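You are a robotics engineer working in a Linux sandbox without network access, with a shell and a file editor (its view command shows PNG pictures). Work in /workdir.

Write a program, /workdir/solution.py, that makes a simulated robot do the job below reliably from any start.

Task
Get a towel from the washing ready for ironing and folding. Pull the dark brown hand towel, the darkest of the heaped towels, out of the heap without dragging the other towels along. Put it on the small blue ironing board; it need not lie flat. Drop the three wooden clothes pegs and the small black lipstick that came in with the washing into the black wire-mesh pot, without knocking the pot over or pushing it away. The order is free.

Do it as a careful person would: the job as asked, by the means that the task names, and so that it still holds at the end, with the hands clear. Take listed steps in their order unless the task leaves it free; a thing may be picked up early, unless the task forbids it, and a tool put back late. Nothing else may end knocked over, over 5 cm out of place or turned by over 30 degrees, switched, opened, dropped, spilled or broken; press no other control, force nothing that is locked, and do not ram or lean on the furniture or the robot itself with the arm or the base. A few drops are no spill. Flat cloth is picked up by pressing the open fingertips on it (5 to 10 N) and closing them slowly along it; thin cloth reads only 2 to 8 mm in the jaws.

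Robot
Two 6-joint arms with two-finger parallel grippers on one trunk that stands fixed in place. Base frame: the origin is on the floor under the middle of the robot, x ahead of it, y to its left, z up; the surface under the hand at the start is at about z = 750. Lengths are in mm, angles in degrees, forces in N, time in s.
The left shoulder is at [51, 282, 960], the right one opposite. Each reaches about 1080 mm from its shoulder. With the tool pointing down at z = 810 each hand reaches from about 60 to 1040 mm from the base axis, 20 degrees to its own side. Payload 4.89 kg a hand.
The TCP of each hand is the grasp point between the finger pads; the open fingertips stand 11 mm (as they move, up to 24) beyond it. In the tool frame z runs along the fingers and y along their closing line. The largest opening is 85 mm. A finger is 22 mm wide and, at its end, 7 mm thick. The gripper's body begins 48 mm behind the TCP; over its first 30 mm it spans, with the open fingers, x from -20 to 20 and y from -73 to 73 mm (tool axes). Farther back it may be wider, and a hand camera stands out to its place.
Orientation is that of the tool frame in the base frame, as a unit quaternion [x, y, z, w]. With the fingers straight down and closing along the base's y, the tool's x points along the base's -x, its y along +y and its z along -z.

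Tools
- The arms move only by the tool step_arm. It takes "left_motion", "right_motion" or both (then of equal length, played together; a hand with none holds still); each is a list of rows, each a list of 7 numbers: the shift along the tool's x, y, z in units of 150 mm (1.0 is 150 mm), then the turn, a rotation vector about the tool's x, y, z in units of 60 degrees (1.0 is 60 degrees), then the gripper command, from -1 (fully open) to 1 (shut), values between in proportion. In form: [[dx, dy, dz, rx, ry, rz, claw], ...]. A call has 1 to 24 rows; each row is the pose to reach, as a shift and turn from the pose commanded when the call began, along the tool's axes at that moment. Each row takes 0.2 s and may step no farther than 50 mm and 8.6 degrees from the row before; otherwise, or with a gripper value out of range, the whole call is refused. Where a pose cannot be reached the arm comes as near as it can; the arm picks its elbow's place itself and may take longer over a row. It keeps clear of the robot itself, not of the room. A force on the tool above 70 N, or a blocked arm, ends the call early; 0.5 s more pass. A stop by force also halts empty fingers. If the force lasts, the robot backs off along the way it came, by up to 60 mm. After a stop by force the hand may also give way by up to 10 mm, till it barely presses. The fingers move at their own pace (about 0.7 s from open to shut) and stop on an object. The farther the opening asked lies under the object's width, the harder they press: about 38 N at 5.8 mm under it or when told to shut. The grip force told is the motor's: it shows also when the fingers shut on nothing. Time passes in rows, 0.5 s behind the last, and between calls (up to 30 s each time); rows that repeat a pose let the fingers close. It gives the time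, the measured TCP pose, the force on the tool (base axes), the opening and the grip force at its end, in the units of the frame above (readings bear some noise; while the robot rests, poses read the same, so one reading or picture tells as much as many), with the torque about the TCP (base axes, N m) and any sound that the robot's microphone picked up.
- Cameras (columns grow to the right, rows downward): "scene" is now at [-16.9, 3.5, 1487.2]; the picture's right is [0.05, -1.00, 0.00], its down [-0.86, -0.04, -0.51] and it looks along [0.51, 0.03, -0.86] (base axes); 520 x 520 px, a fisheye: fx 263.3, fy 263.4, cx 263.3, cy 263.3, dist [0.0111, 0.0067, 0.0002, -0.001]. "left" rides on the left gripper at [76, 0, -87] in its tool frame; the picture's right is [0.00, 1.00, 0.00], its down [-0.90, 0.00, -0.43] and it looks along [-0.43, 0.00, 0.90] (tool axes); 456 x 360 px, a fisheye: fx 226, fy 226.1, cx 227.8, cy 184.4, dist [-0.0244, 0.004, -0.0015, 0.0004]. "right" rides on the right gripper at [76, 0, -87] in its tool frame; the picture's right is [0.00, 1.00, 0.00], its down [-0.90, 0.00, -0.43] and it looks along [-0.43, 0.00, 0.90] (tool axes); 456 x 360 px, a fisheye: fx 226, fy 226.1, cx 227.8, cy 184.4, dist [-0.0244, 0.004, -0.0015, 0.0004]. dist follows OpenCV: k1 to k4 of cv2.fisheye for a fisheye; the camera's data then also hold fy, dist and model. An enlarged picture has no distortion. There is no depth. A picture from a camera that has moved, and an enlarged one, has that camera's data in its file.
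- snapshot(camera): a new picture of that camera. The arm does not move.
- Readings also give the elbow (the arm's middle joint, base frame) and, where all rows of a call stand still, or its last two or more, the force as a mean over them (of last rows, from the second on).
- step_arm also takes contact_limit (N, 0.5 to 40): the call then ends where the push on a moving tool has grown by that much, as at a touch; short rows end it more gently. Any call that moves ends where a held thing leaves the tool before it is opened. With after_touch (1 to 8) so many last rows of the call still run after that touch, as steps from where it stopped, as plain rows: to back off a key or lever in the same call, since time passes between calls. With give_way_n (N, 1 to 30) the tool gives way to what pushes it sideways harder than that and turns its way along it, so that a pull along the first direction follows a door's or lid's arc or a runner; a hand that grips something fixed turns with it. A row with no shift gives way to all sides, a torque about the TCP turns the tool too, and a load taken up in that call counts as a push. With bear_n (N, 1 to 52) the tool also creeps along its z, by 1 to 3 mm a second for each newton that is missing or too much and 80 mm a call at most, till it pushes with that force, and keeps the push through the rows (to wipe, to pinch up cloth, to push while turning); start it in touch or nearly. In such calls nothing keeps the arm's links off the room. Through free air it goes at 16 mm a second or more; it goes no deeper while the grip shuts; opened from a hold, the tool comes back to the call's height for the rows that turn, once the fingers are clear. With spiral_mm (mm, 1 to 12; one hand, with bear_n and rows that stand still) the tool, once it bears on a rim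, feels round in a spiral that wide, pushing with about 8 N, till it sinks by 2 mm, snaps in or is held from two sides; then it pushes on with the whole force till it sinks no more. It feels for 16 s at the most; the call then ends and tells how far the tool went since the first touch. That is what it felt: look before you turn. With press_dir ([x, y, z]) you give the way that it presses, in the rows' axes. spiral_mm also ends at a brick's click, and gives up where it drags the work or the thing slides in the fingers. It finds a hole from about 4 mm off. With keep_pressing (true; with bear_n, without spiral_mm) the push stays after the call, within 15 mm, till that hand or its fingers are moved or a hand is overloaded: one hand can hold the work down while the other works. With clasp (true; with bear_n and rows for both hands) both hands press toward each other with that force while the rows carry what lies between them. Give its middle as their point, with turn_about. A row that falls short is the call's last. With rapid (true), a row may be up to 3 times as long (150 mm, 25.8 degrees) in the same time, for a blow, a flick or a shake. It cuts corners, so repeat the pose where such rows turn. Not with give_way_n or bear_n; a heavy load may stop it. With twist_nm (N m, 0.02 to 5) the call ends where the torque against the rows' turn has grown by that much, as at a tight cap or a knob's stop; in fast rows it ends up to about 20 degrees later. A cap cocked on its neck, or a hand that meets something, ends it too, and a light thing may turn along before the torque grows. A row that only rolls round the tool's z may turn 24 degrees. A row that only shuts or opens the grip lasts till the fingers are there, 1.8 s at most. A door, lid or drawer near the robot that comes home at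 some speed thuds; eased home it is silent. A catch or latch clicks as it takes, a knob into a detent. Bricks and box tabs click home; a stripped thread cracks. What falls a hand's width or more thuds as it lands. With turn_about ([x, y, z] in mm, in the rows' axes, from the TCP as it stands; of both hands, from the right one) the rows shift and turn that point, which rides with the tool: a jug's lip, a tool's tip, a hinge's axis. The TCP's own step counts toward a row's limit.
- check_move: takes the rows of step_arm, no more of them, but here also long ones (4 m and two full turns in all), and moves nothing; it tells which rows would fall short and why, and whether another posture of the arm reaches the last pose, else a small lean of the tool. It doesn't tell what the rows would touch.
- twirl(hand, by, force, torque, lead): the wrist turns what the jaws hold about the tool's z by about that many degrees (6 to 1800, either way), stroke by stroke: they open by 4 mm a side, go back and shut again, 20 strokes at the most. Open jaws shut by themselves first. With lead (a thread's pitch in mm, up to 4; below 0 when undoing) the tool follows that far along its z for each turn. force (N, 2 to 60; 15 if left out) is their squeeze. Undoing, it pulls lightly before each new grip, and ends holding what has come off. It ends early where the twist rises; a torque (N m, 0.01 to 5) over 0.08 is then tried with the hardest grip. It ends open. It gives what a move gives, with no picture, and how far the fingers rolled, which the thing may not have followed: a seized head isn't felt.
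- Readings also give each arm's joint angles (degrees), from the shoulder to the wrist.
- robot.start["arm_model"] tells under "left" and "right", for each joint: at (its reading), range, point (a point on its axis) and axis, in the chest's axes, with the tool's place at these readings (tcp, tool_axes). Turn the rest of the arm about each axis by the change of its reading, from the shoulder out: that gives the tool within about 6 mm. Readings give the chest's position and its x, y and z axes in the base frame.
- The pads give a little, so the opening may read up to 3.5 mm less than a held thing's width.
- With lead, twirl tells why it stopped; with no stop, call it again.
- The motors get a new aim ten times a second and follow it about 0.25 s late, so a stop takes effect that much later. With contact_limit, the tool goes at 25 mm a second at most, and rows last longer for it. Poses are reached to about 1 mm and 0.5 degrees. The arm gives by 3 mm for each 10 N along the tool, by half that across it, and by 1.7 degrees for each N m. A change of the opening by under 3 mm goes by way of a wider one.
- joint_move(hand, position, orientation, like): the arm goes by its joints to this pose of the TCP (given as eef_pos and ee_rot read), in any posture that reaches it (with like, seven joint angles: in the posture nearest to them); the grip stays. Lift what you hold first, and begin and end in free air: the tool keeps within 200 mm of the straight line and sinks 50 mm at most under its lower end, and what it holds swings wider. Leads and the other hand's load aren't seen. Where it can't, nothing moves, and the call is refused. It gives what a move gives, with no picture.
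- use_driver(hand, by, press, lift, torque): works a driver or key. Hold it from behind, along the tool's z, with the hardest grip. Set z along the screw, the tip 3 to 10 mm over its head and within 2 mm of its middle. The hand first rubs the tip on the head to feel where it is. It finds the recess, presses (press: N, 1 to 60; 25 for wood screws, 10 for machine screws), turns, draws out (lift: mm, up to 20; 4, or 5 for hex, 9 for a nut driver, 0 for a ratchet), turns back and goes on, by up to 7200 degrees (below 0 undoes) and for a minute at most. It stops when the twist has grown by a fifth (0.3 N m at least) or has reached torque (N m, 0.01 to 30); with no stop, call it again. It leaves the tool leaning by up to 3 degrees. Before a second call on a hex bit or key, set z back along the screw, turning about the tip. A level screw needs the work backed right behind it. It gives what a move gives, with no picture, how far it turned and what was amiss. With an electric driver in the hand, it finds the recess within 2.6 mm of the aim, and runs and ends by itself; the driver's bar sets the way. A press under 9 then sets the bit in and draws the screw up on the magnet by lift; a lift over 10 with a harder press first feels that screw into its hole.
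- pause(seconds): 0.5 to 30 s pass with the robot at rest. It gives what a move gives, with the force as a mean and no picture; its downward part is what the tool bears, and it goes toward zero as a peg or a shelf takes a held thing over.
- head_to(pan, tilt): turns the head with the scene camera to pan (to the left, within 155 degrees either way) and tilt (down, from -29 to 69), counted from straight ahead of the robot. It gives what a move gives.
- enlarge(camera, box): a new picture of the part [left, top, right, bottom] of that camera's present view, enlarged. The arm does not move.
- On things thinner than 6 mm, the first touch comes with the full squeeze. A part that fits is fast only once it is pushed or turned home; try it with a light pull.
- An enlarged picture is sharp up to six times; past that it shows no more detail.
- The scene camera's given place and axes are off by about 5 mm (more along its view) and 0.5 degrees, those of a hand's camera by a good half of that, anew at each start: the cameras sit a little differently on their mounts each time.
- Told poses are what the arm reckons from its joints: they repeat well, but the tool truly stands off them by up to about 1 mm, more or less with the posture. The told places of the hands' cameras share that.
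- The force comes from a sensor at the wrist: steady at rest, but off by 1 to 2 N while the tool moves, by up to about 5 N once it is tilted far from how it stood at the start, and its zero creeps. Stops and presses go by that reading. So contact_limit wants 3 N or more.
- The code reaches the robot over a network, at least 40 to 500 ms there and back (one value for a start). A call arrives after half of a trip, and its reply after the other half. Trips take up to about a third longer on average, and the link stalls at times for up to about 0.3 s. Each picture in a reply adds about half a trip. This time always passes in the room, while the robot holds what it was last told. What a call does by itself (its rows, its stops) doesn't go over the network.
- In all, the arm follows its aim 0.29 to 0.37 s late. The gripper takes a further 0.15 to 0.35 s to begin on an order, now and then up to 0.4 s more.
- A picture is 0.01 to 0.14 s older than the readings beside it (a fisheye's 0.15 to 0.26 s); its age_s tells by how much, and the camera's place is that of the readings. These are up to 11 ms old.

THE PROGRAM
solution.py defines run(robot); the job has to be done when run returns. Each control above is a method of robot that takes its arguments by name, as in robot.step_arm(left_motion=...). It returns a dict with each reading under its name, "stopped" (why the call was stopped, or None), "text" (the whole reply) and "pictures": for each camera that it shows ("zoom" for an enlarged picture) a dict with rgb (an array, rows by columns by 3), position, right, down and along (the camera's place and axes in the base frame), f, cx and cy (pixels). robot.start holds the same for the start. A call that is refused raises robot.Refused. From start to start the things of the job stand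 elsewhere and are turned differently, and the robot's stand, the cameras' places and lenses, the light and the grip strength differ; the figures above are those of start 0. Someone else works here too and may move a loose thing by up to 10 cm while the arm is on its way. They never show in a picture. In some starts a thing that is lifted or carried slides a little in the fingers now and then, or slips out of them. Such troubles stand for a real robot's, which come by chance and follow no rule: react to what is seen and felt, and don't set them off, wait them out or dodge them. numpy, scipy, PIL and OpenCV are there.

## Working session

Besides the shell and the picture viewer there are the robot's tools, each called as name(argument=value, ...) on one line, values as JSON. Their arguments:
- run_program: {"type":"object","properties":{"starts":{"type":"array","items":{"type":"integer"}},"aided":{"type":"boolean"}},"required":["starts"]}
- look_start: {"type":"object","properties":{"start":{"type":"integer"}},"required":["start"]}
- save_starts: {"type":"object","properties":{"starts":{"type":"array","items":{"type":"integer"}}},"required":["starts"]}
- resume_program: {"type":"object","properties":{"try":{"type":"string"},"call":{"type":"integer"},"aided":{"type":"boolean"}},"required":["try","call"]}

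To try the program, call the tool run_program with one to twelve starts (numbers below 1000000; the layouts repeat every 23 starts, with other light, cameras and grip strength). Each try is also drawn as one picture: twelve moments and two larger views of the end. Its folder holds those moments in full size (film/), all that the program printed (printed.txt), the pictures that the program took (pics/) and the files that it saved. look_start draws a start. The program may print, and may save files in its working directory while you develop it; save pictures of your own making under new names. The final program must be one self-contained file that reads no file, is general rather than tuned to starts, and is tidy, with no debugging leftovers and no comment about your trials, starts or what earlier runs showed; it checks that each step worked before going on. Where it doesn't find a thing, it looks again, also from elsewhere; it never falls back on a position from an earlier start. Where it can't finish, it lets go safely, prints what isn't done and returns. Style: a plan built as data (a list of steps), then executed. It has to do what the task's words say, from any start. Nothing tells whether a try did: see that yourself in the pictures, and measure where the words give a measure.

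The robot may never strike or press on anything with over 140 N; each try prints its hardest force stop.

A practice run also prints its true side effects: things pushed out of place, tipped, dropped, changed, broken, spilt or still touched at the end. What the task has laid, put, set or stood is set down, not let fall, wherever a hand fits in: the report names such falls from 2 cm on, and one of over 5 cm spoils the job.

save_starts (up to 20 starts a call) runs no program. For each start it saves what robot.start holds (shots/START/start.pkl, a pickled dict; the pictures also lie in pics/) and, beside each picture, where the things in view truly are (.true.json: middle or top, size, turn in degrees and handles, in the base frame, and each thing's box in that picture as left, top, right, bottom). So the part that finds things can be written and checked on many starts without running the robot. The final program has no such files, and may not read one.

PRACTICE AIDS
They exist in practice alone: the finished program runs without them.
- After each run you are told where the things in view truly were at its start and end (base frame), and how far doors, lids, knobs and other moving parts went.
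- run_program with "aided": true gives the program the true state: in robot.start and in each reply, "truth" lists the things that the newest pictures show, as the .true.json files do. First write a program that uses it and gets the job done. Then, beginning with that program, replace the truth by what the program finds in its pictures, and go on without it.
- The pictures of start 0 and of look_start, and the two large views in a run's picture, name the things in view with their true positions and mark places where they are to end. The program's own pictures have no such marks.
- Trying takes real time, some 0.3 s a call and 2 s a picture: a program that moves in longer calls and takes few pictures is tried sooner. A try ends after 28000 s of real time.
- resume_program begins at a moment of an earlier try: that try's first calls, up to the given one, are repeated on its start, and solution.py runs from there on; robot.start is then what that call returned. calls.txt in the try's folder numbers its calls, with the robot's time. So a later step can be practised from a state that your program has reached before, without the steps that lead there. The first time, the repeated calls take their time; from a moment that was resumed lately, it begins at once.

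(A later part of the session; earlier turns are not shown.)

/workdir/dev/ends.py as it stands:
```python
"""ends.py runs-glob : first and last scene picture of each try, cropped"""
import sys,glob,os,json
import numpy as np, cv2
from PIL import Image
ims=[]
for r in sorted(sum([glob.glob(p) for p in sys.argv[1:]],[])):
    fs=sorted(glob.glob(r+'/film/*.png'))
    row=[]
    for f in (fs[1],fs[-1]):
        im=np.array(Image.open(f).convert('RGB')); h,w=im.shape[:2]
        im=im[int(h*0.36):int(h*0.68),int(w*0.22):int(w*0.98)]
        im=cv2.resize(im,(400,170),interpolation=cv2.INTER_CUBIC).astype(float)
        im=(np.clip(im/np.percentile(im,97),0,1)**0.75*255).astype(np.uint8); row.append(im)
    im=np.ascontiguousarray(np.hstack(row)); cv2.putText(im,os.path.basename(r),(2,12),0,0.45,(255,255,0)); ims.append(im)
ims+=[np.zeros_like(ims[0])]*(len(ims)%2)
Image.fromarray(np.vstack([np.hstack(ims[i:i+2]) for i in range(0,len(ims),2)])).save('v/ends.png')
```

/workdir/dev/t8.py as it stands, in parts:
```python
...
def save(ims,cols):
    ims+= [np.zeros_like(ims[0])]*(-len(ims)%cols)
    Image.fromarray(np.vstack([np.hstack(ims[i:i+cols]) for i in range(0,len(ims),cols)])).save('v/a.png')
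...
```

run_program(starts=[235,236,237,238,239,240,241,242,243,244,245])

```text
start 235: the program ran to its end; ended at 237 s after 126 calls; force stops 0; side effects: none; picture: runs/023_start235/film.png
truly, at the start (base frame, mm): dark brown hand towel middle [838.0, -451.0, 763.0], its own corners [[921.0, -584.0, 753.0], [636.0, -484.0, 754.0], [686.0, -533.0, 754.0], [900.0, -609.0, 759.0]], 27% lying open; table ironing board top [820.0, 10.0, 800.0], turned -90.0 degrees; clothes peg middle [408.0, -1.0, 755.0], turned 19.0 degrees; pen pot middle [495.0, 449.0, 799.0], turned 92.0 degrees; clothes peg middle [537.0, -24.0, 755.0], turned -102.0 degrees; clothes peg middle [597.0, -24.0, 755.0], turned 109.0 degrees; black lipstick middle [636.0, 216.0, 757.0], turned -97.0 degrees; clothes peg jaw middle [530.0, -17.0, 755.0], turned to -0.0 degrees (shut 0.0, open 17.0); clothes peg jaw middle [606.0, -27.0, 755.0], turned to -0.0 degrees (shut 0.0, open 17.0); trolley castor middle [657.0, 533.0, 778.0], turned to 0.0 degrees (shut 0.0, open 360.0); trolley wheel middle [652.0, 533.0, 765.0], turned to 0.0 degrees (shut 0.0, open 360.0); clothes peg jaw middle [405.0, -10.0, 755.0], turned to -0.0 degrees (shut 0.0, open 17.0); cream trolley middle [838.0, 625.0, 1132.0], turned -90.0 degrees
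truly, at the end (base frame, mm): dark brown hand towel middle [828.0, -19.0, 828.0], its own corners [[879.0, -140.0, 804.0], [707.0, -89.0, 806.0], [743.0, -101.0, 827.0], [935.0, -175.0, 804.0]], 20% lying open; table ironing board top [820.0, 10.0, 800.0], turned -90.0 degrees; clothes peg middle [495.0, 449.0, 774.0], turned -76.0 degrees; pen pot middle [495.0, 449.0, 799.0], turned 92.0 degrees; clothes peg middle [509.0, 459.0, 782.0], turned 129.0 degrees; clothes peg middle [500.0, 448.0, 793.0], turned 96.0 degrees; black lipstick middle [483.0, 431.0, 782.0], turned 130.0 degrees; clear box lid middle [403.0, -788.0, 833.0], turned to -0.0 degrees (shut 0.0, open 100.0); clothes peg jaw middle [508.0, 445.0, 788.0], turned to -0.0 degrees (shut 0.0, open 17.0); black brush case middle [408.0, -710.0, 788.0], turned -90.0 degrees; clothes peg jaw middle [506.0, 454.0, 775.0], turned to -0.0 degrees (shut 0.0, open 17.0); clothes peg jaw middle [492.0, 456.0, 768.0], turned to -0.0 degrees (shut 0.0, open 17.0); grey make-up box middle [408.0, -774.0, 786.0], turned -90.0 degrees; clear storage box middle [405.0, -788.0, 790.0], turned -90.0 degrees
truly, parts that move: clothes peg jaw turns from 0 (shut) to 17 (open) degrees: -0 at the start, -0 to -0 on the way, 0 at the end; clothes peg jaw turns from 0 (shut) to 17 (open) degrees: -0 at the start, -0 to -0 on the way, -0 at the end; trolley castor turns from 0 (shut) to 360 (open) degrees: 0 at the start, 0 to 0 on the way, 0 at the end; trolley wheel turns from 0 (shut) to 360 (open) degrees: 0 at the start, 0 to 0 on the way, 0 at the end; clothes peg jaw turns from 0 (shut) to 17 (open) degrees: -0 at the start, -0 to -0 on the way, -0 at the end; clear box lid turns from 0 (shut) to 100 (open) degrees: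 -0 at the start, -0 to -0 on the way, -0 at the end; clothes peg jaw turns from 0 (shut) to 17 (open) degrees: -0 at the start, -0 to -0 on the way, -0 at the end; top white drawer unit drawer slides from 0 (shut) to 475 (open) mm: 0 at the start, 0 to 0 on the way, 0 at the end
The job is done.

start 236: the program ran to its end; ended at 237 s after 126 calls; force stops 0; side effects: none; picture: runs/023_start236/film.png
truly, at the start (base frame, mm): dark brown hand towel middle [938.0, -501.0, 763.0], its own corners [[1021.0, -634.0, 753.0], [736.0, -534.0, 754.0], [786.0, -583.0, 754.0], [1000.0, -659.0, 759.0]], 27% lying open; table ironing board top [920.0, -40.0, 800.0], turned -90.0 degrees; clothes peg middle [604.0, 32.0, 755.0], turned 105.0 degrees; pen pot middle [562.0, 364.0, 799.0], turned -106.0 degrees; clothes peg middle [718.0, 19.0, 755.0], turned 8.0 degrees; clothes peg middle [550.0, -137.0, 755.0], turned -32.0 degrees; black lipstick middle [698.0, 194.0, 757.0], turned 59.0 degrees; clothes peg jaw middle [612.0, 29.0, 755.0], turned to -0.0 degrees (shut 0.0, open 17.0); clothes peg jaw middle [541.0, -141.0, 755.0], turned to -0.0 degrees (shut 0.0, open 17.0); clothes peg jaw middle [714.0, 10.0, 755.0], turned to -0.0 degrees (shut 0.0, open 17.0); trolley castor middle [757.0, 483.0, 778.0], turned to 0.0 degrees (shut 0.0, open 360.0); trolley wheel middle [752.0, 483.0, 765.0], turned to 0.0 degrees (shut 0.0, open 360.0)
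truly, at the end (base frame, mm): dark brown hand towel middle [959.0, -53.0, 829.0], its own corners [[953.0, -209.0, 805.0], [837.0, -61.0, 804.0], [872.0, -135.0, 804.0], [996.0, -157.0, 808.0]], 19% lying open; table ironing board top [920.0, -40.0, 800.0], turned -90.0 degrees; clothes peg middle [559.0, 364.0, 791.0], turned 90.0 degrees; pen pot middle [562.0, 364.0, 799.0], turned -106.0 degrees; clothes peg middle [564.0, 365.0, 781.0], turned -84.0 degrees; black lipstick middle [543.0, 357.0, 777.0], turned -69.0 degrees; clothes peg jaw middle [567.0, 359.0, 789.0], turned to -0.0 degrees (shut 0.0, open 17.0); clothes peg jaw middle [556.0, 370.0, 783.0], turned to -0.0 degrees (shut 0.0, open 17.0); clear box lid middle [503.0, -838.0, 833.0], turned to -0.0 degrees (shut 0.0, open 100.0); clothes peg jaw middle [556.0, 370.0, 772.0], turned to -0.0 degrees (shut 0.0, open 17.0); black brush case middle [508.0, -760.0, 788.0], turned -90.0 degrees; grey make-up box middle [508.0, -824.0, 786.0], turned -90.0 degrees
truly, parts that move: clothes peg jaw turns from 0 (shut) to 17 (open) degrees: -0 at the start, -0 to -0 on the way, -0 at the end; clothes peg jaw turns from 0 (shut) to 17 (open) degrees: -0 at the start, -0 to -0 on the way, -0 at the end; clothes peg jaw turns from 0 (shut) to 17 (open) degrees: -0 at the start, -0 to -0 on the way, -0 at the end; trolley castor turns from 0 (shut) to 360 (open) degrees: 0 at the start, 0 to 0 on the way, 0 at the end; trolley wheel turns from 0 (shut) to 360 (open) degrees: 0 at the start, 0 to 0 on the way, 0 at the end; clear box lid turns from 0 (shut) to 100 (open) degrees: -0 at the start, -0 to -0 on the way, -0 at the end; top white drawer unit drawer slides from 0 (shut) to 475 (open) mm: 0 at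 the start, 0 to 0 on the way, 0 at the end; second white drawer unit drawer slides from 0 (shut) to 475 (open) mm: -0 at the start, -0 to -0 on the way, -0 at the end
The job is done.

start 237: the program ran to its end; ended at 257 s after 135 calls; force stops 0; side effects: none; picture: runs/023_start237/film.png
truly, at the start (base frame, mm): dark brown hand towel middle [888.0, -451.0, 763.0], its own corners [[971.0, -584.0, 753.0], [686.0, -484.0, 754.0], [736.0, -534.0, 754.0], [949.0, -609.0, 759.0]], 27% lying open; table ironing board top [870.0, 10.0, 800.0], turned -90.0 degrees; clothes peg middle [494.0, 176.0, 755.0], turned -174.0 degrees; pen pot middle [705.0, 386.0, 799.0], turned -42.0 degrees; clothes peg middle [477.0, 204.0, 755.0], turned 179.0 degrees; clothes peg middle [459.0, -134.0, 755.0], turned -72.0 degrees; black lipstick middle [678.0, 167.0, 757.0], turned 162.0 degrees; clothes peg jaw middle [450.0, -131.0, 755.0], turned to -0.0 degrees (shut 0.0, open 17.0); clothes peg jaw middle [499.0, 185.0, 755.0], turned to -0.0 degrees (shut 0.0, open 17.0); clothes peg jaw middle [483.0, 212.0, 755.0], turned to -0.0 degrees (shut 0.0, open 17.0); slate grey hand towel middle [766.0, -523.0, 816.0], its own corners [[920.0, -479.0, 837.0], [568.0, -496.0, 735.0], [609.0, -637.0, 819.0], [939.0, -665.0, 753.0]], 26% lying open
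truly, at the end (base frame, mm): dark brown hand towel middle [914.0, 5.0, 826.0], its own corners [[926.0, -79.0, 804.0], [769.0, -99.0, 804.0], [831.0, -101.0, 820.0], [951.0, -126.0, 804.0]], 21% lying open; table ironing board top [870.0, 10.0, 800.0], turned -90.0 degrees; clothes peg middle [712.0, 387.0, 780.0], turned 121.0 degrees; pen pot middle [705.0, 386.0, 799.0], turned -42.0 degrees; clothes peg middle [705.0, 382.0, 790.0], turned 88.0 degrees; clothes peg middle [706.0, 386.0, 770.0], turned -87.0 degrees; black lipstick middle [709.0, 377.0, 801.0], turned 88.0 degrees; clear box lid middle [453.0, -788.0, 833.0], turned to -0.0 degrees (shut 0.0, open 100.0); black brush case middle [458.0, -710.0, 788.0], turned -90.0 degrees; grey make-up box middle [458.0, -774.0, 786.0], turned -90.0 degrees; clear storage box middle [455.0, -788.0, 790.0], turned -90.0 degrees
truly, parts that move: clothes peg jaw turns from 0 (shut) to 17 (open) degrees: -0 at the start, -0 to -0 on the way, -0 at the end; clothes peg jaw turns from 0 (shut) to 17 (open) degrees: -0 at the start, -0 to -0 on the way, -0 at the end; clothes peg jaw turns from 0 (shut) to 17 (open) degrees: -0 at the start, -0 to -0 on the way, -0 at the end; clear box lid turns from 0 (shut) to 100 (open) degrees: -0 at the start, -0 to -0 on the way, -0 at the end; clothes peg jaw turns from 0 (shut) to 17 (open) degrees: -0 at the start, -0 to -0 on the way, -0 at the end; top white drawer unit drawer slides from 0 (shut) to 475 (open) mm: 0 at the start, 0 to 0 on the way, 0 at the end; second white drawer unit drawer slides from 0 (shut) to 475 (open) mm: -0 at the start, -0 to -0 on the way, -0 at the end; third white drawer unit drawer slides from 0 (shut) to 475 (open) mm: 0 at the start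, 0 to 0 on the way, 0 at the end
Setback in the step to drop clothes peg 2 of 3 into the pot: it is not where it was seen.
The job is done.

start 238: the program ran to its end; ended at 262 s after 127 calls; force stops 0; side effects: none; picture: runs/023_start238/film.png
truly, at the start (base frame, mm): dark brown hand towel middle [938.0, -501.0, 763.0], its own corners [[1021.0, -634.0, 753.0], [736.0, -534.0, 754.0], [786.0, -583.0, 754.0], [1000.0, -659.0, 759.0]], 27% lying open; table ironing board top [920.0, -40.0, 800.0], turned -90.0 degrees; clothes peg middle [609.0, -189.0, 755.0], turned -143.0 degrees; pen pot middle [525.0, 162.0, 799.0], turned -61.0 degrees; clothes peg middle [610.0, -70.0, 755.0], turned -143.0 degrees; clothes peg middle [510.0, -61.0, 755.0], turned 101.0 degrees; black lipstick middle [630.0, 310.0, 757.0], turned 105.0 degrees; clothes peg jaw middle [519.0, -65.0, 755.0], turned to -0.0 degrees (shut 0.0, open 17.0); clothes peg jaw middle [609.0, -179.0, 755.0], turned to -0.0 degrees (shut 0.0, open 17.0); clothes peg jaw middle [610.0, -60.0, 755.0], turned to -0.0 degrees (shut 0.0, open 17.0)
truly, at the end (base frame, mm): dark brown hand towel middle [936.0, -52.0, 830.0], its own corners [[901.0, -95.0, 803.0], [820.0, -165.0, 804.0], [836.0, -116.0, 836.0], [983.0, -163.0, 811.0]], 19% lying open; clothes peg middle [530.0, 159.0, 774.0], turned 74.0 degrees; pen pot middle [525.0, 163.0, 799.0], turned -61.0 degrees; clothes peg middle [520.0, 162.0, 772.0], turned 74.0 degrees; clothes peg middle [522.0, 163.0, 783.0], turned 87.0 degrees; black lipstick middle [509.0, 167.0, 767.0], turned 74.0 degrees; clear box lid middle [503.0, -838.0, 833.0], turned to -0.0 degrees (shut 0.0, open 100.0); black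 brush case middle [508.0, -760.0, 788.0], turned -90.0 degrees; grey make-up box middle [508.0, -824.0, 786.0], turned -90.0 degrees; clothes peg jaw middle [529.0, 156.0, 783.0], turned to -0.0 degrees (shut 0.0, open 17.0)
truly, parts that move: clothes peg jaw turns from 0 (shut) to 17 (open) degrees: -0 at the start, -0 to -0 on the way, -0 at the end; clothes peg jaw turns from 0 (shut) to 17 (open) degrees: -0 at the start, -0 to -0 on the way, -0 at the end; clothes peg jaw turns from 0 (shut) to 17 (open) degrees: -0 at the start, -0 to -0 on the way, -0 at the end; clear box lid turns from 0 (shut) to 100 (open) degrees: -0 at the start, -0 to -0 on the way, -0 at the end; clothes peg jaw turns from 0 (shut) to 17 (open) degrees: -0 at the start, -0 to -0 on the way, -0 at the end; top white drawer unit drawer slides from 0 (shut) to 475 (open) mm: 0 at the start, 0 to 0 on the way, 0 at the end; second white drawer unit drawer slides from 0 (shut) to 475 (open) mm: -0 at the start, -0 to -0 on the way, -0 at the end; third white drawer unit drawer slides from 0 (shut) to 475 (open) mm: 0 at the start, 0 to 0 on the way, 0 at the end
The job is done.

start 239: the program ran to its end; ended at 280 s after 131 calls; force stops 0; side effects: none; picture: runs/023_start239/film.png
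truly, at the start (base frame, mm): dark brown hand towel middle [838.0, -451.0, 763.0], its own corners [[921.0, -584.0, 753.0], [636.0, -484.0, 754.0], [686.0, -534.0, 754.0], [899.0, -609.0, 759.0]], 27% lying open; table ironing board top [820.0, 10.0, 800.0], turned -90.0 degrees; clothes peg middle [485.0, -208.0, 755.0], turned 50.0 degrees; pen pot middle [587.0, 448.0, 799.0], turned -96.0 degrees; clothes peg middle [636.0, 260.0, 755.0], turned 68.0 degrees; clothes peg middle [573.0, 94.0, 755.0], turned 83.0 degrees; black lipstick middle [405.0, 162.0, 757.0], turned 88.0 degrees; clothes peg jaw middle [487.0, -217.0, 755.0], turned to -0.0 degrees (shut 0.0, open 17.0); clothes peg jaw middle [641.0, 252.0, 755.0], turned to -0.0 degrees (shut 0.0, open 17.0); clothes peg jaw middle [580.0, 88.0, 755.0], turned to -0.0 degrees (shut 0.0, open 17.0); slate grey hand towel middle [716.0, -523.0, 816.0], its own corners [[870.0, -479.0, 837.0], [518.0, -496.0, 735.0], [559.0, -637.0, 819.0], [889.0, -665.0, 753.0]], 26% lying open; trolley castor middle [657.0, 533.0, 778.0], turned to 0.0 degrees (shut 0.0, open 360.0); trolley wheel middle [652.0, 533.0, 765.0], turned to 0.0 degrees (shut 0.0, open 360.0); table ironing board middle [820.0, 60.0, 775.0], turned -90.0 degrees
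truly, at the end (base frame, mm): dark brown hand towel middle [836.0, -20.0, 837.0], its own corners [[807.0, -24.0, 803.0], [747.0, -125.0, 803.0], [797.0, -115.0, 836.0], [839.0, -70.0, 803.0]], 15% lying open; pen pot middle [587.0, 448.0, 799.0], turned -96.0 degrees; clothes peg middle [591.0, 449.0, 778.0], turned -96.0 degrees; clothes peg middle [586.0, 448.0, 794.0], turned -93.0 degrees; black lipstick middle [601.0, 447.0, 761.0], turned -92.0 degrees; clear box lid middle [403.0, -788.0, 833.0], turned to -0.0 degrees (shut 0.0, open 100.0); black brush case middle [408.0, -710.0, 788.0], turned -90.0 degrees; clothes peg jaw middle [584.0, 455.0, 789.0], turned to -0.0 degrees (shut 0.0, open 17.0); clothes peg jaw middle [584.0, 455.0, 780.0], turned to -0.0 degrees (shut 0.0, open 17.0); grey make-up box middle [408.0, -774.0, 786.0], turned -90.0 degrees; clothes peg jaw middle [584.0, 455.0, 769.0], turned to -0.0 degrees (shut 0.0, open 17.0); clear storage box middle [405.0, -788.0, 790.0], turned -90.0 degrees
truly, parts that move: clothes peg jaw turns from 0 (shut) to 17 (open) degrees: -0 at the start, -0 to -0 on the way, -0 at the end; clothes peg jaw turns from 0 (shut) to 17 (open) degrees: -0 at the start, -0 to -0 on the way, -0 at the end; clothes peg jaw turns from 0 (shut) to 17 (open) degrees: -0 at the start, -0 to -0 on the way, -0 at the end; trolley castor turns from 0 (shut) to 360 (open) degrees: 0 at the start, 0 to 0 on the way, 0 at the end; trolley wheel turns from 0 (shut) to 360 (open) degrees: 0 at the start, 0 to 0 on the way, 0 at the end; clear box lid turns from 0 (shut) to 100 (open) degrees: -0 at the start, -0 to -0 on the way, -0 at the end; clothes peg jaw turns from 0 (shut) to 17 (open) degrees: -0 at the start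, -0 to -0 on the way, -0 at the end; top white drawer unit drawer slides from 0 (shut) to 475 (open) mm: 0 at the start, 0 to 0 on the way, 0 at the end
The job is done.

start 240: the program ran to its end; ended at 213 s after 127 calls; force stops 0; side effects: none; picture: runs/023_start240/film.png
truly, at the start (base frame, mm): dark brown hand towel middle [838.0, -451.0, 763.0], its own corners [[921.0, -584.0, 753.0], [636.0, -484.0, 754.0], [686.0, -533.0, 754.0], [900.0, -609.0, 759.0]], 27% lying open; table ironing board top [820.0, 10.0, 800.0], turned -90.0 degrees; clothes peg middle [418.0, 59.0, 755.0], turned 108.0 degrees; pen pot middle [646.0, 406.0, 799.0], turned 41.0 degrees; clothes peg middle [554.0, 68.0, 755.0], turned 38.0 degrees; clothes peg middle [567.0, -27.0, 755.0], turned 0.0 degrees; black lipstick middle [605.0, 261.0, 757.0], turned -106.0 degrees; clothes peg jaw middle [561.0, -35.0, 755.0], turned to -0.0 degrees (shut 0.0, open 17.0); clothes peg jaw middle [554.0, 58.0, 755.0], turned to -0.0 degrees (shut 0.0, open 17.0); clothes peg jaw middle [427.0, 56.0, 755.0], turned to -0.0 degrees (shut 0.0, open 17.0); top white drawer unit drawer middle [519.0, -70.0, 639.0], slid to 0.0 (shut 0.0, open 475.0)
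truly, at the end (base frame, mm): dark brown hand towel middle [829.0, -31.0, 832.0], its own corners [[861.0, -102.0, 803.0], [691.0, -129.0, 804.0], [740.0, -94.0, 831.0], [879.0, -147.0, 804.0]], 20% lying open; table ironing board top [820.0, 10.0, 800.0], turned -90.0 degrees; clothes peg middle [648.0, 406.0, 793.0], turned 97.0 degrees; pen pot middle [646.0, 406.0, 799.0], turned 41.0 degrees; clothes peg middle [646.0, 408.0, 770.0], turned -2.0 degrees; black lipstick middle [627.0, 390.0, 781.0], turned 131.0 degrees; clear box lid middle [403.0, -788.0, 833.0], turned to -0.0 degrees (shut 0.0, open 100.0); black brush case middle [408.0, -710.0, 788.0], turned -90.0 degrees; clothes peg jaw middle [654.0, 398.0, 796.0], turned to -0.0 degrees (shut 0.0, open 17.0); grey make-up box middle [408.0, -774.0, 786.0], turned -90.0 degrees; clothes peg jaw middle [644.0, 411.0, 786.0], turned to -0.0 degrees (shut 0.0, open 17.0); clothes peg jaw middle [640.0, 401.0, 772.0], turned to -0.0 degrees (shut 0.0, open 17.0); clear storage box middle [405.0, -788.0, 790.0], turned -90.0 degrees
truly, parts that move: clothes peg jaw turns from 0 (shut) to 17 (open) degrees: -0 at the start, -0 to -0 on the way, -0 at the end; clothes peg jaw turns from 0 (shut) to 17 (open) degrees: -0 at the start, -0 to -0 on the way, -0 at the end; clothes peg jaw turns from 0 (shut) to 17 (open) degrees: -0 at the start, -0 to -0 on the way, -0 at the end; top white drawer unit drawer slides from 0 (shut) to 475 (open) mm: 0 at the start, 0 to 0 on the way, 0 at the end; clear box lid turns from 0 (shut) to 100 (open) degrees: -0 at the start, -0 to -0 on the way, -0 at the end; clothes peg jaw turns from 0 (shut) to 17 (open) degrees: -0 at the start, -0 to -0 on the way, -0 at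 the end; second white drawer unit drawer slides from 0 (shut) to 475 (open) mm: -0 at the start, -0 to -0 on the way, -0 at the end; third white drawer unit drawer slides from 0 (shut) to 475 (open) mm: 0 at the start, 0 to 0 on the way, 0 at the end
The job is done.

start 241: the program ran to its end; ended at 245 s after 127 calls; force stops 0; side effects: none; picture: runs/023_start241/film.png
truly, at the start (base frame, mm): dark brown hand towel middle [938.0, -401.0, 763.0], its own corners [[1021.0, -534.0, 753.0], [736.0, -434.0, 754.0], [786.0, -483.0, 754.0], [1000.0, -559.0, 759.0]], 27% lying open; table ironing board top [920.0, 60.0, 800.0], turned -90.0 degrees; clothes peg middle [500.0, -24.0, 755.0], turned 46.0 degrees; pen pot middle [517.0, 460.0, 799.0], turned -155.0 degrees; clothes peg middle [643.0, 42.0, 755.0], turned -23.0 degrees; clothes peg middle [556.0, -142.0, 755.0], turned 170.0 degrees; black lipstick middle [676.0, 389.0, 757.0], turned 147.0 degrees; clothes peg jaw middle [563.0, -135.0, 755.0], turned to -0.0 degrees (shut 0.0, open 17.0); clothes peg jaw middle [502.0, -33.0, 755.0], turned to -0.0 degrees (shut 0.0, open 17.0); clothes peg jaw middle [635.0, 37.0, 755.0], turned to -0.0 degrees (shut 0.0, open 17.0)
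truly, at the end (base frame, mm): dark brown hand towel middle [952.0, 53.0, 830.0], its own corners [[957.0, -93.0, 804.0], [847.0, 30.0, 804.0], [850.0, 22.0, 820.0], [982.0, -59.0, 806.0]], 18% lying open; table ironing board top [920.0, 60.0, 800.0], turned -90.0 degrees; clothes peg middle [502.0, 467.0, 786.0], turned -117.0 degrees; pen pot middle [517.0, 460.0, 799.0], turned -155.0 degrees; clothes peg middle [513.0, 457.0, 770.0], turned 124.0 degrees; clothes peg middle [537.0, 451.0, 787.0], turned -65.0 degrees; black lipstick middle [507.0, 450.0, 781.0], turned 78.0 degrees; clear box lid middle [503.0, -738.0, 833.0], turned to -0.0 degrees (shut 0.0, open 100.0); black brush case middle [508.0, -660.0, 788.0], turned -90.0 degrees; grey make-up box middle [508.0, -724.0, 786.0], turned -90.0 degrees; clothes peg jaw middle [533.0, 459.0, 784.0], turned to -0.0 degrees (shut 0.0, open 17.0); clothes peg jaw middle [509.0, 472.0, 784.0], turned to -0.0 degrees (shut 0.0, open 17.0); clothes peg jaw middle [522.0, 456.0, 772.0], turned to -0.0 degrees (shut 0.0, open 17.0); clear storage box middle [505.0, -738.0, 790.0], turned -90.0 degrees; face towel carton middle [511.0, -802.0, 789.0], turned -90.0 degrees
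truly, parts that move: clothes peg jaw turns from 0 (shut) to 17 (open) degrees: -0 at the start, -0 to -0 on the way, -0 at the end; clothes peg jaw turns from 0 (shut) to 17 (open) degrees: -0 at the start, -0 to -0 on the way, -0 at the end; clothes peg jaw turns from 0 (shut) to 17 (open) degrees: -0 at the start, -0 to -0 on the way, -0 at the end; clear box lid turns from 0 (shut) to 100 (open) degrees: -0 at the start, -0 to -0 on the way, -0 at the end; clothes peg jaw turns from 0 (shut) to 17 (open) degrees: -0 at the start, -0 to -0 on the way, -0 at the end; top white drawer unit drawer slides from 0 (shut) to 475 (open) mm: 0 at the start, 0 to 0 on the way, 0 at the end; second white drawer unit drawer slides from 0 (shut) to 475 (open) mm: -0 at the start, -0 to -0 on the way, -0 at the end; third white drawer unit drawer slides from 0 (shut) to 475 (open) mm: 0 at the start, 0 to 0 on the way, 0 at the end
The job is done.

start 242: the program ran to its end; ended at 212 s after 127 calls; force stops 0; side effects: none; picture: runs/023_start242/film.png
truly, at the start (base frame, mm): dark brown hand towel middle [838.0, -401.0, 763.0], its own corners [[921.0, -534.0, 753.0], [636.0, -434.0, 754.0], [686.0, -483.0, 754.0], [900.0, -559.0, 759.0]], 27% lying open; table ironing board top [820.0, 60.0, 800.0], turned -90.0 degrees; clothes peg middle [546.0, -206.0, 755.0], turned -22.0 degrees; pen pot middle [584.0, 397.0, 799.0], turned 96.0 degrees; clothes peg middle [523.0, 63.0, 755.0], turned 135.0 degrees; clothes peg middle [507.0, 315.0, 755.0], turned -27.0 degrees; black lipstick middle [396.0, 282.0, 757.0], turned -71.0 degrees; clothes peg jaw middle [498.0, 311.0, 755.0], turned to -0.0 degrees (shut 0.0, open 17.0); clothes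 peg jaw middle [538.0, -211.0, 755.0], turned to -0.0 degrees (shut 0.0, open 17.0); clothes peg jaw middle [533.0, 65.0, 755.0], turned to -0.0 degrees (shut 0.0, open 17.0); table ironing board middle [820.0, 110.0, 775.0], turned -90.0 degrees
truly, at the end (base frame, mm): dark brown hand towel middle [829.0, 40.0, 840.0], its own corners [[726.0, -32.0, 803.0], [719.0, -22.0, 804.0], [771.0, -54.0, 847.0], [828.0, -23.0, 803.0]], 16% lying open; table ironing board top [820.0, 60.0, 800.0], turned -90.0 degrees; pen pot middle [584.0, 397.0, 799.0], turned 96.0 degrees; clothes peg middle [581.0, 396.0, 783.0], turned 90.0 degrees; clothes peg middle [585.0, 398.0, 793.0], turned -90.0 degrees; black lipstick middle [588.0, 391.0, 804.0], turned -76.0 degrees; clear box lid middle [403.0, -738.0, 833.0], turned to -0.0 degrees (shut 0.0, open 100.0); clothes peg jaw middle [578.0, 403.0, 796.0], turned to -0.0 degrees (shut 0.0, open 17.0); black brush case middle [408.0, -660.0, 788.0], turned -90.0 degrees; grey make-up box middle [408.0, -724.0, 786.0], turned -90.0 degrees; clothes peg jaw middle [579.0, 403.0, 769.0], turned to -0.0 degrees (shut 0.0, open 17.0); clear storage box middle [405.0, -738.0, 790.0], turned -90.0 degrees; face towel carton middle [411.0, -802.0, 789.0], turned -90.0 degrees
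truly, parts that move: clothes peg jaw turns from 0 (shut) to 17 (open) degrees: -0 at the start, -0 to -0 on the way, -0 at the end; clothes peg jaw turns from 0 (shut) to 17 (open) degrees: -0 at the start, -0 to -0 on the way, -0 at the end; clothes peg jaw turns from 0 (shut) to 17 (open) degrees: -0 at the start, -0 to -0 on the way, -0 at the end; clear box lid turns from 0 (shut) to 100 (open) degrees: -0 at the start, -0 to -0 on the way, -0 at the end; clothes peg jaw turns from 0 (shut) to 17 (open) degrees: -0 at the start, -0 to -0 on the way, -0 at the end; top white drawer unit drawer slides from 0 (shut) to 475 (open) mm: 0 at the start, 0 to 0 on the way, 0 at the end; second white drawer unit drawer slides from 0 (shut) to 475 (open) mm: -0 at the start, -0 to -0 on the way, -0 at the end; clothes peg jaw turns from 0 (shut) to 17 (open) degrees: -0 at the start, -0 to -0 on the way, -0 at the end
The job is done.

start 243: the program ran to its end; ended at 223 s after 127 calls; force stops 0; side effects: none; picture: runs/023_start243/film.png
truly, at the start (base frame, mm): dark brown hand towel middle [938.0, -501.0, 763.0], its own corners [[1021.0, -634.0, 753.0], [736.0, -534.0, 754.0], [786.0, -584.0, 754.0], [999.0, -659.0, 759.0]], 27% lying open; table ironing board top [920.0, -40.0, 800.0], turned -90.0 degrees; clothes peg middle [720.0, -240.0, 755.0], turned 104.0 degrees; pen pot middle [470.0, 203.0, 799.0], turned -36.0 degrees; clothes peg middle [732.0, 121.0, 755.0], turned 93.0 degrees; clothes peg middle [491.0, -194.0, 755.0], turned 62.0 degrees; black lipstick middle [651.0, 318.0, 757.0], turned 121.0 degrees; clothes peg jaw middle [740.0, 116.0, 755.0], turned to -0.0 degrees (shut 0.0, open 17.0); clothes peg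 jaw middle [495.0, -203.0, 755.0], turned to -0.0 degrees (shut 0.0, open 17.0); clothes peg jaw middle [729.0, -244.0, 755.0], turned to -0.0 degrees (shut 0.0, open 17.0)
truly, at the end (base frame, mm): dark brown hand towel middle [938.0, -84.0, 836.0], its own corners [[961.0, -99.0, 803.0], [827.0, -198.0, 803.0], [885.0, -171.0, 850.0], [968.0, -187.0, 804.0]], 18% lying open; clothes peg middle [480.0, 206.0, 782.0], turned 120.0 degrees; pen pot middle [470.0, 203.0, 799.0], turned -36.0 degrees; clothes peg middle [464.0, 199.0, 783.0], turned 123.0 degrees; clothes peg middle [468.0, 203.0, 773.0], turned -82.0 degrees; black lipstick middle [473.0, 196.0, 793.0], turned 148.0 degrees; clear box lid middle [503.0, -838.0, 833.0], turned to -0.0 degrees (shut 0.0, open 100.0); black brush case middle [508.0, -760.0, 788.0], turned -90.0 degrees; clothes peg jaw middle [473.0, 199.0, 780.0], turned to -0.0 degrees (shut 0.0, open 17.0); clothes peg jaw middle [484.0, 207.0, 773.0], turned to -0.0 degrees (shut 0.0, open 17.0); clothes peg jaw middle [467.0, 210.0, 767.0], turned to -0.0 degrees (shut 0.0, open 17.0); grey make-up box middle [508.0, -824.0, 786.0], turned -90.0 degrees
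truly, parts that move: clothes peg jaw turns from 0 (shut) to 17 (open) degrees: -0 at the start, -0 to -0 on the way, -0 at the end; clothes peg jaw turns from 0 (shut) to 17 (open) degrees: -0 at the start, -0 to -0 on the way, -0 at the end; clothes peg jaw turns from 0 (shut) to 17 (open) degrees: -0 at the start, -0 to -0 on the way, -0 at the end; clothes peg jaw turns from 0 (shut) to 17 (open) degrees: -0 at the start, -0 to -0 on the way, -0 at the end; clear box lid turns from 0 (shut) to 100 (open) degrees: -0 at the start, -0 to -0 on the way, -0 at the end; top white drawer unit drawer slides from 0 (shut) to 475 (open) mm: 0 at the start, 0 to 0 on the way, 0 at the end; second white drawer unit drawer slides from 0 (shut) to 475 (open) mm: -0 at the start, -0 to -0 on the way, -0 at the end; third white drawer unit drawer slides from 0 (shut) to 475 (open) mm: 0 at the start, 0 to 0 on the way, 0 at the end
The job is done.

start 244: the program ran to its end; ended at 280 s after 152 calls; force stops 0; side effects: none; picture: runs/023_start244/film.png
truly, at the start (base frame, mm): dark brown hand towel middle [938.0, -401.0, 763.0], its own corners [[1021.0, -534.0, 753.0], [736.0, -434.0, 754.0], [786.0, -484.0, 754.0], [999.0, -559.0, 759.0]], 27% lying open; table ironing board top [920.0, 60.0, 800.0], turned -90.0 degrees; clothes peg middle [659.0, 176.0, 755.0], turned -82.0 degrees; pen pot middle [618.0, 318.0, 799.0], turned 118.0 degrees; clothes peg middle [715.0, 27.0, 755.0], turned -60.0 degrees; clothes peg middle [566.0, -93.0, 755.0], turned 122.0 degrees; black lipstick middle [574.0, 186.0, 757.0], turned -123.0 degrees; clothes peg jaw middle [575.0, -94.0, 755.0], turned to -0.0 degrees (shut 0.0, open 17.0); clothes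 peg jaw middle [650.0, 181.0, 755.0], turned to -0.0 degrees (shut 0.0, open 17.0); clothes peg jaw middle [706.0, 28.0, 755.0], turned to -0.0 degrees (shut 0.0, open 17.0); slate grey hand towel middle [816.0, -473.0, 816.0], its own corners [[970.0, -429.0, 837.0], [618.0, -446.0, 735.0], [659.0, -587.0, 819.0], [989.0, -615.0, 753.0]], 26% lying open
truly, at the end (base frame, mm): dark brown hand towel middle [937.0, 55.0, 830.0], its own corners [[953.0, 17.0, 803.0], [828.0, -73.0, 804.0], [908.0, -63.0, 838.0], [962.0, -52.0, 804.0]], 18% lying open; clothes peg middle [624.0, 323.0, 770.0], turned -52.0 degrees; pen pot middle [618.0, 318.0, 799.0], turned 118.0 degrees; clothes peg middle [616.0, 315.0, 779.0], turned -5.0 degrees; clothes peg middle [616.0, 302.0, 790.0], turned -77.0 degrees; black lipstick middle [615.0, 335.0, 779.0], turned 10.0 degrees; clear box lid middle [503.0, -738.0, 833.0], turned to -0.0 degrees (shut 0.0, open 100.0); black brush case middle [508.0, -660.0, 788.0], turned -90.0 degrees; grey make-up box middle [508.0, -724.0, 786.0], turned -90.0 degrees; clothes peg jaw middle [606.0, 313.0, 781.0], turned to -0.0 degrees (shut 0.0, open 17.0); clothes peg jaw middle [617.0, 297.0, 782.0], turned to -0.0 degrees (shut 0.0, open 17.0); clear storage box middle [505.0, -738.0, 790.0], turned -90.0 degrees; face towel carton middle [511.0, -802.0, 789.0], turned -90.0 degrees; clothes peg jaw middle [615.0, 323.0, 768.0], turned to -0.0 degrees (shut 0.0, open 17.0)
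truly, parts that move: clothes peg jaw turns from 0 (shut) to 17 (open) degrees: -0 at the start, -0 to -0 on the way, -0 at the end; clothes peg jaw turns from 0 (shut) to 17 (open) degrees: -0 at the start, -0 to -0 on the way, -0 at the end; clothes peg jaw turns from 0 (shut) to 17 (open) degrees: -0 at the start, -0 to -0 on the way, -0 at the end; clear box lid turns from 0 (shut) to 100 (open) degrees: -0 at the start, -0 to -0 on the way, -0 at the end; clothes peg jaw turns from 0 (shut) to 17 (open) degrees: -0 at the start, -0 to -0 on the way, -0 at the end; top white drawer unit drawer slides from 0 (shut) to 475 (open) mm: 0 at the start, 0 to 0 on the way, 0 at the end; second white drawer unit drawer slides from 0 (shut) to 475 (open) mm: -0 at the start, -0 to -0 on the way, -0 at the end; third white drawer unit drawer slides from 0 (shut) to 475 (open) mm: 0 at the start, 0 to 0 on the way, 0 at the end
Setback in the step to drop clothes peg 3 of 3 into the pot: it does not go into the pot.
The job is done.

start 245: the program ran to its end; ended at 217 s after 127 calls; force stops 0; side effects: none; picture: runs/023_start245/film.png
truly, at the start (base frame, mm): dark brown hand towel middle [888.0, -451.0, 763.0], its own corners [[971.0, -584.0, 753.0], [686.0, -484.0, 754.0], [736.0, -534.0, 754.0], [949.0, -609.0, 759.0]], 27% lying open; table ironing board top [870.0, 10.0, 800.0], turned -90.0 degrees; clothes peg middle [662.0, 36.0, 755.0], turned -160.0 degrees; pen pot middle [674.0, 387.0, 799.0], turned -116.0 degrees; clothes peg middle [424.0, 147.0, 755.0], turned -154.0 degrees; clothes peg middle [447.0, 278.0, 755.0], turned -156.0 degrees; black lipstick middle [432.0, 383.0, 757.0], turned 148.0 degrees; cream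 trolley middle [888.0, 625.0, 1132.0], turned -90.0 degrees; trolley wheel middle [702.0, 533.0, 765.0], turned to 0.0 degrees (shut 0.0, open 360.0); clothes peg jaw middle [665.0, 46.0, 755.0], turned to -0.0 degrees (shut 0.0, open 17.0); trolley castor middle [707.0, 717.0, 778.0], turned to 0.0 degrees (shut 0.0, open 360.0); trolley wheel middle [702.0, 717.0, 765.0], turned to 0.0 degrees (shut 0.0, open 360.0)
truly, at the end (base frame, mm): dark brown hand towel middle [888.0, -37.0, 845.0], its own corners [[875.0, -69.0, 803.0], [794.0, -88.0, 811.0], [829.0, -84.0, 868.0], [886.0, -65.0, 804.0]], 13% lying open; table ironing board top [870.0, 10.0, 800.0], turned -90.0 degrees; pen pot middle [674.0, 387.0, 799.0], turned -116.0 degrees; clothes peg middle [678.0, 387.0, 792.0], turned 110.0 degrees; clothes peg middle [671.0, 372.0, 784.0], turned 156.0 degrees; black lipstick middle [649.0, 399.0, 782.0], turned 58.0 degrees; clear box lid middle [453.0, -788.0, 833.0], turned to -0.0 degrees (shut 0.0, open 100.0); black brush case middle [458.0, -710.0, 788.0], turned -90.0 degrees; grey make-up box middle [458.0, -774.0, 786.0], turned -90.0 degrees; clear storage box middle [455.0, -788.0, 790.0], turned -90.0 degrees; clothes peg jaw middle [685.0, 386.0, 786.0], turned to -0.0 degrees (shut 0.0, open 17.0); clothes peg jaw middle [671.0, 374.0, 774.0], turned to -0.0 degrees (shut 0.0, open 17.0); clothes peg jaw middle [667.0, 384.0, 772.0], turned to -0.0 degrees (shut 0.0, open 17.0)
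truly, parts that move: trolley wheel turns from 0 (shut) to 360 (open) degrees: 0 at the start, 0 to 0 on the way, 0 at the end; clothes peg jaw turns from 0 (shut) to 17 (open) degrees: -0 at the start, -0 to -0 on the way, -0 at the end; trolley castor turns from 0 (shut) to 360 (open) degrees: 0 at the start, 0 to 0 on the way, 0 at the end; trolley wheel turns from 0 (shut) to 360 (open) degrees: 0 at the start, 0 to 0 on the way, 0 at the end; clear box lid turns from 0 (shut) to 100 (open) degrees: -0 at the start, -0 to -0 on the way, -0 at the end; clothes peg jaw turns from 0 (shut) to 17 (open) degrees: -0 at the start, -0 to -0 on the way, -0 at the end; clothes peg jaw turns from 0 (shut) to 17 (open) degrees: -0 at the start, -0 to -0 on the way, -0 at the end; top white drawer unit drawer slides from 0 (shut) to 475 (open) mm: 0 at the start, 0 to 0 on the way, 0 at the end
The job is done.
```

```bash
cd /workdir; cmp solution.py dev/main_022.py && cmp solution.py runs/023_start245/solution.py && echo "solution = version run"; ls -d runs/023_* | wc -l; grep -H -v "The job is done" runs/02[23]_*/printed.txt; python3 dev/ends.py 'runs/023_*'; for s in 022_start223 023_start237 023_start244; do echo $s; ls runs/$s/pics | grep -E '(left|zoom).png' | tr '\n' ' '; echo; done
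```

```text
solution = version run
11
runs/022_start223/printed.txt:Setback in the step to drop lipstick 1 of 1 into the pot: the fingers did not come down on the counter beside it.
runs/023_start237/printed.txt:Setback in the step to drop clothes peg 2 of 3 into the pot: it is not where it was seen.
runs/023_start244/printed.txt:Setback in the step to drop clothes peg 3 of 3 into the pot: it does not go into the pot.
022_start223
000_left.png 006_zoom.png 012_zoom.png 014_left.png 017_left.png 028_left.png 032_left.png 039_zoom.png 041_left.png 044_left.png 055_left.png 059_left.png 066_zoom.png 068_left.png 071_left.png 082_left.png 086_left.png 093_zoom.png 095_left.png 097_left.png 105_zoom.png 107_left.png 109_left.png 119_left.png 123_left.png 129_zoom.png 131_left.png 162_zoom.png 
023_start237
000_left.png 006_zoom.png 013_zoom.png 016_left.png 018_left.png 030_left.png 034_left.png 041_zoom.png 043_left.png 046_left.png 049_zoom.png 051_left.png 054_left.png 065_left.png 069_left.png 076_zoom.png 078_left.png 081_left.png 092_left.png 096_left.png 103_zoom.png 105_left.png 108_left.png 119_left.png 122_left.png 129_zoom.png 131_left.png 162_zoom.png 
023_start244
000_left.png 006_zoom.png 013_zoom.png 016_left.png 018_left.png 029_left.png 032_left.png 040_zoom.png 043_left.png 045_left.png 058_left.png 062_left.png 070_zoom.png 072_left.png 075_left.png 085_left.png 097_zoom.png 100_left.png 103_left.png 115_left.png 118_left.png 125_zoom.png 127_left.png 129_left.png 140_left.png 143_left.png 150_zoom.png 152_left.png 182_zoom.png 
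```

View /workdir/v/ends.png

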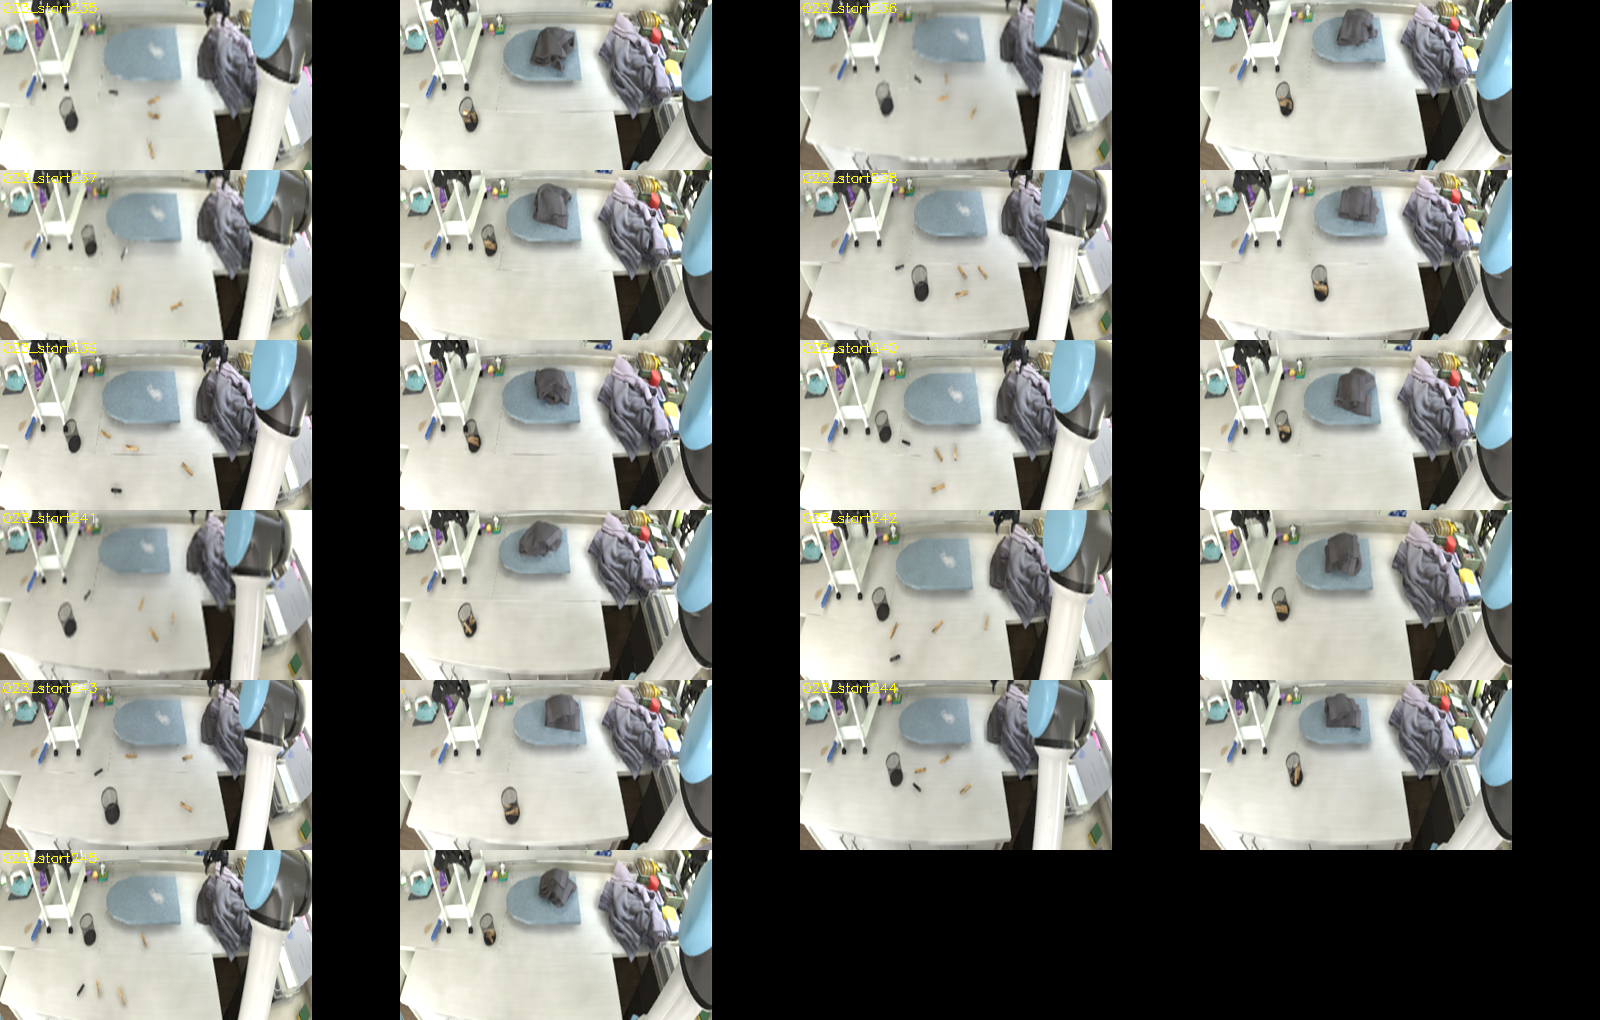

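```bash
cd /workdir; python3 - <<'E'
from PIL import Image, ImageDraw
rows=[('022_start223',['095_left','097_left','107_left','109_left']),('023_start237',['043_left','046_left','051_left','054_left']),('023_start244',['075_left','085_left','115_left','118_left'])]
W=Image.new('RGB',(456*4,360*3))
for r,(s,fs) in enumerate(rows):
    for c,f in enumerate(fs):
        im=Image.open(f'runs/{s}/pics/{f}.png').convert('RGB').point(lambda v:int(255*(v/255)**0.7)); ImageDraw.Draw(im).text((4,4),s[4:]+' '+f,fill=(255,255,0)); W.paste(im,(456*c,360*r))
W.save('v/setbacks.png')
E
sed -n 60,84p runs/023_start244/calls.txt | tr '\n' ';'
```

```text
60 103.2 s step_arm;61 106.0 s step_arm;62 108.8 s step_arm;63 109.9 s step_arm;64 111.7 s step_arm;65 113.2 s step_arm;66 116.6 s step_arm;67 116.8 s snapshot;68 118.2 s step_arm;69 121.1 s step_arm;70 124.3 s step_arm;71 128.2 s step_arm;72 132.0 s step_arm;73 133.3 s step_arm;74 137.3 s step_arm;75 138.3 s step_arm;76 138.4 s snapshot;77 138.8 s enlarge;78 143.9 s step_arm;79 145.3 s step_arm;80 145.4 s snapshot;81 147.9 s step_arm;82 148.1 s snapshot;83 149.7 s step_arm;84 152.4 s step_arm;
```

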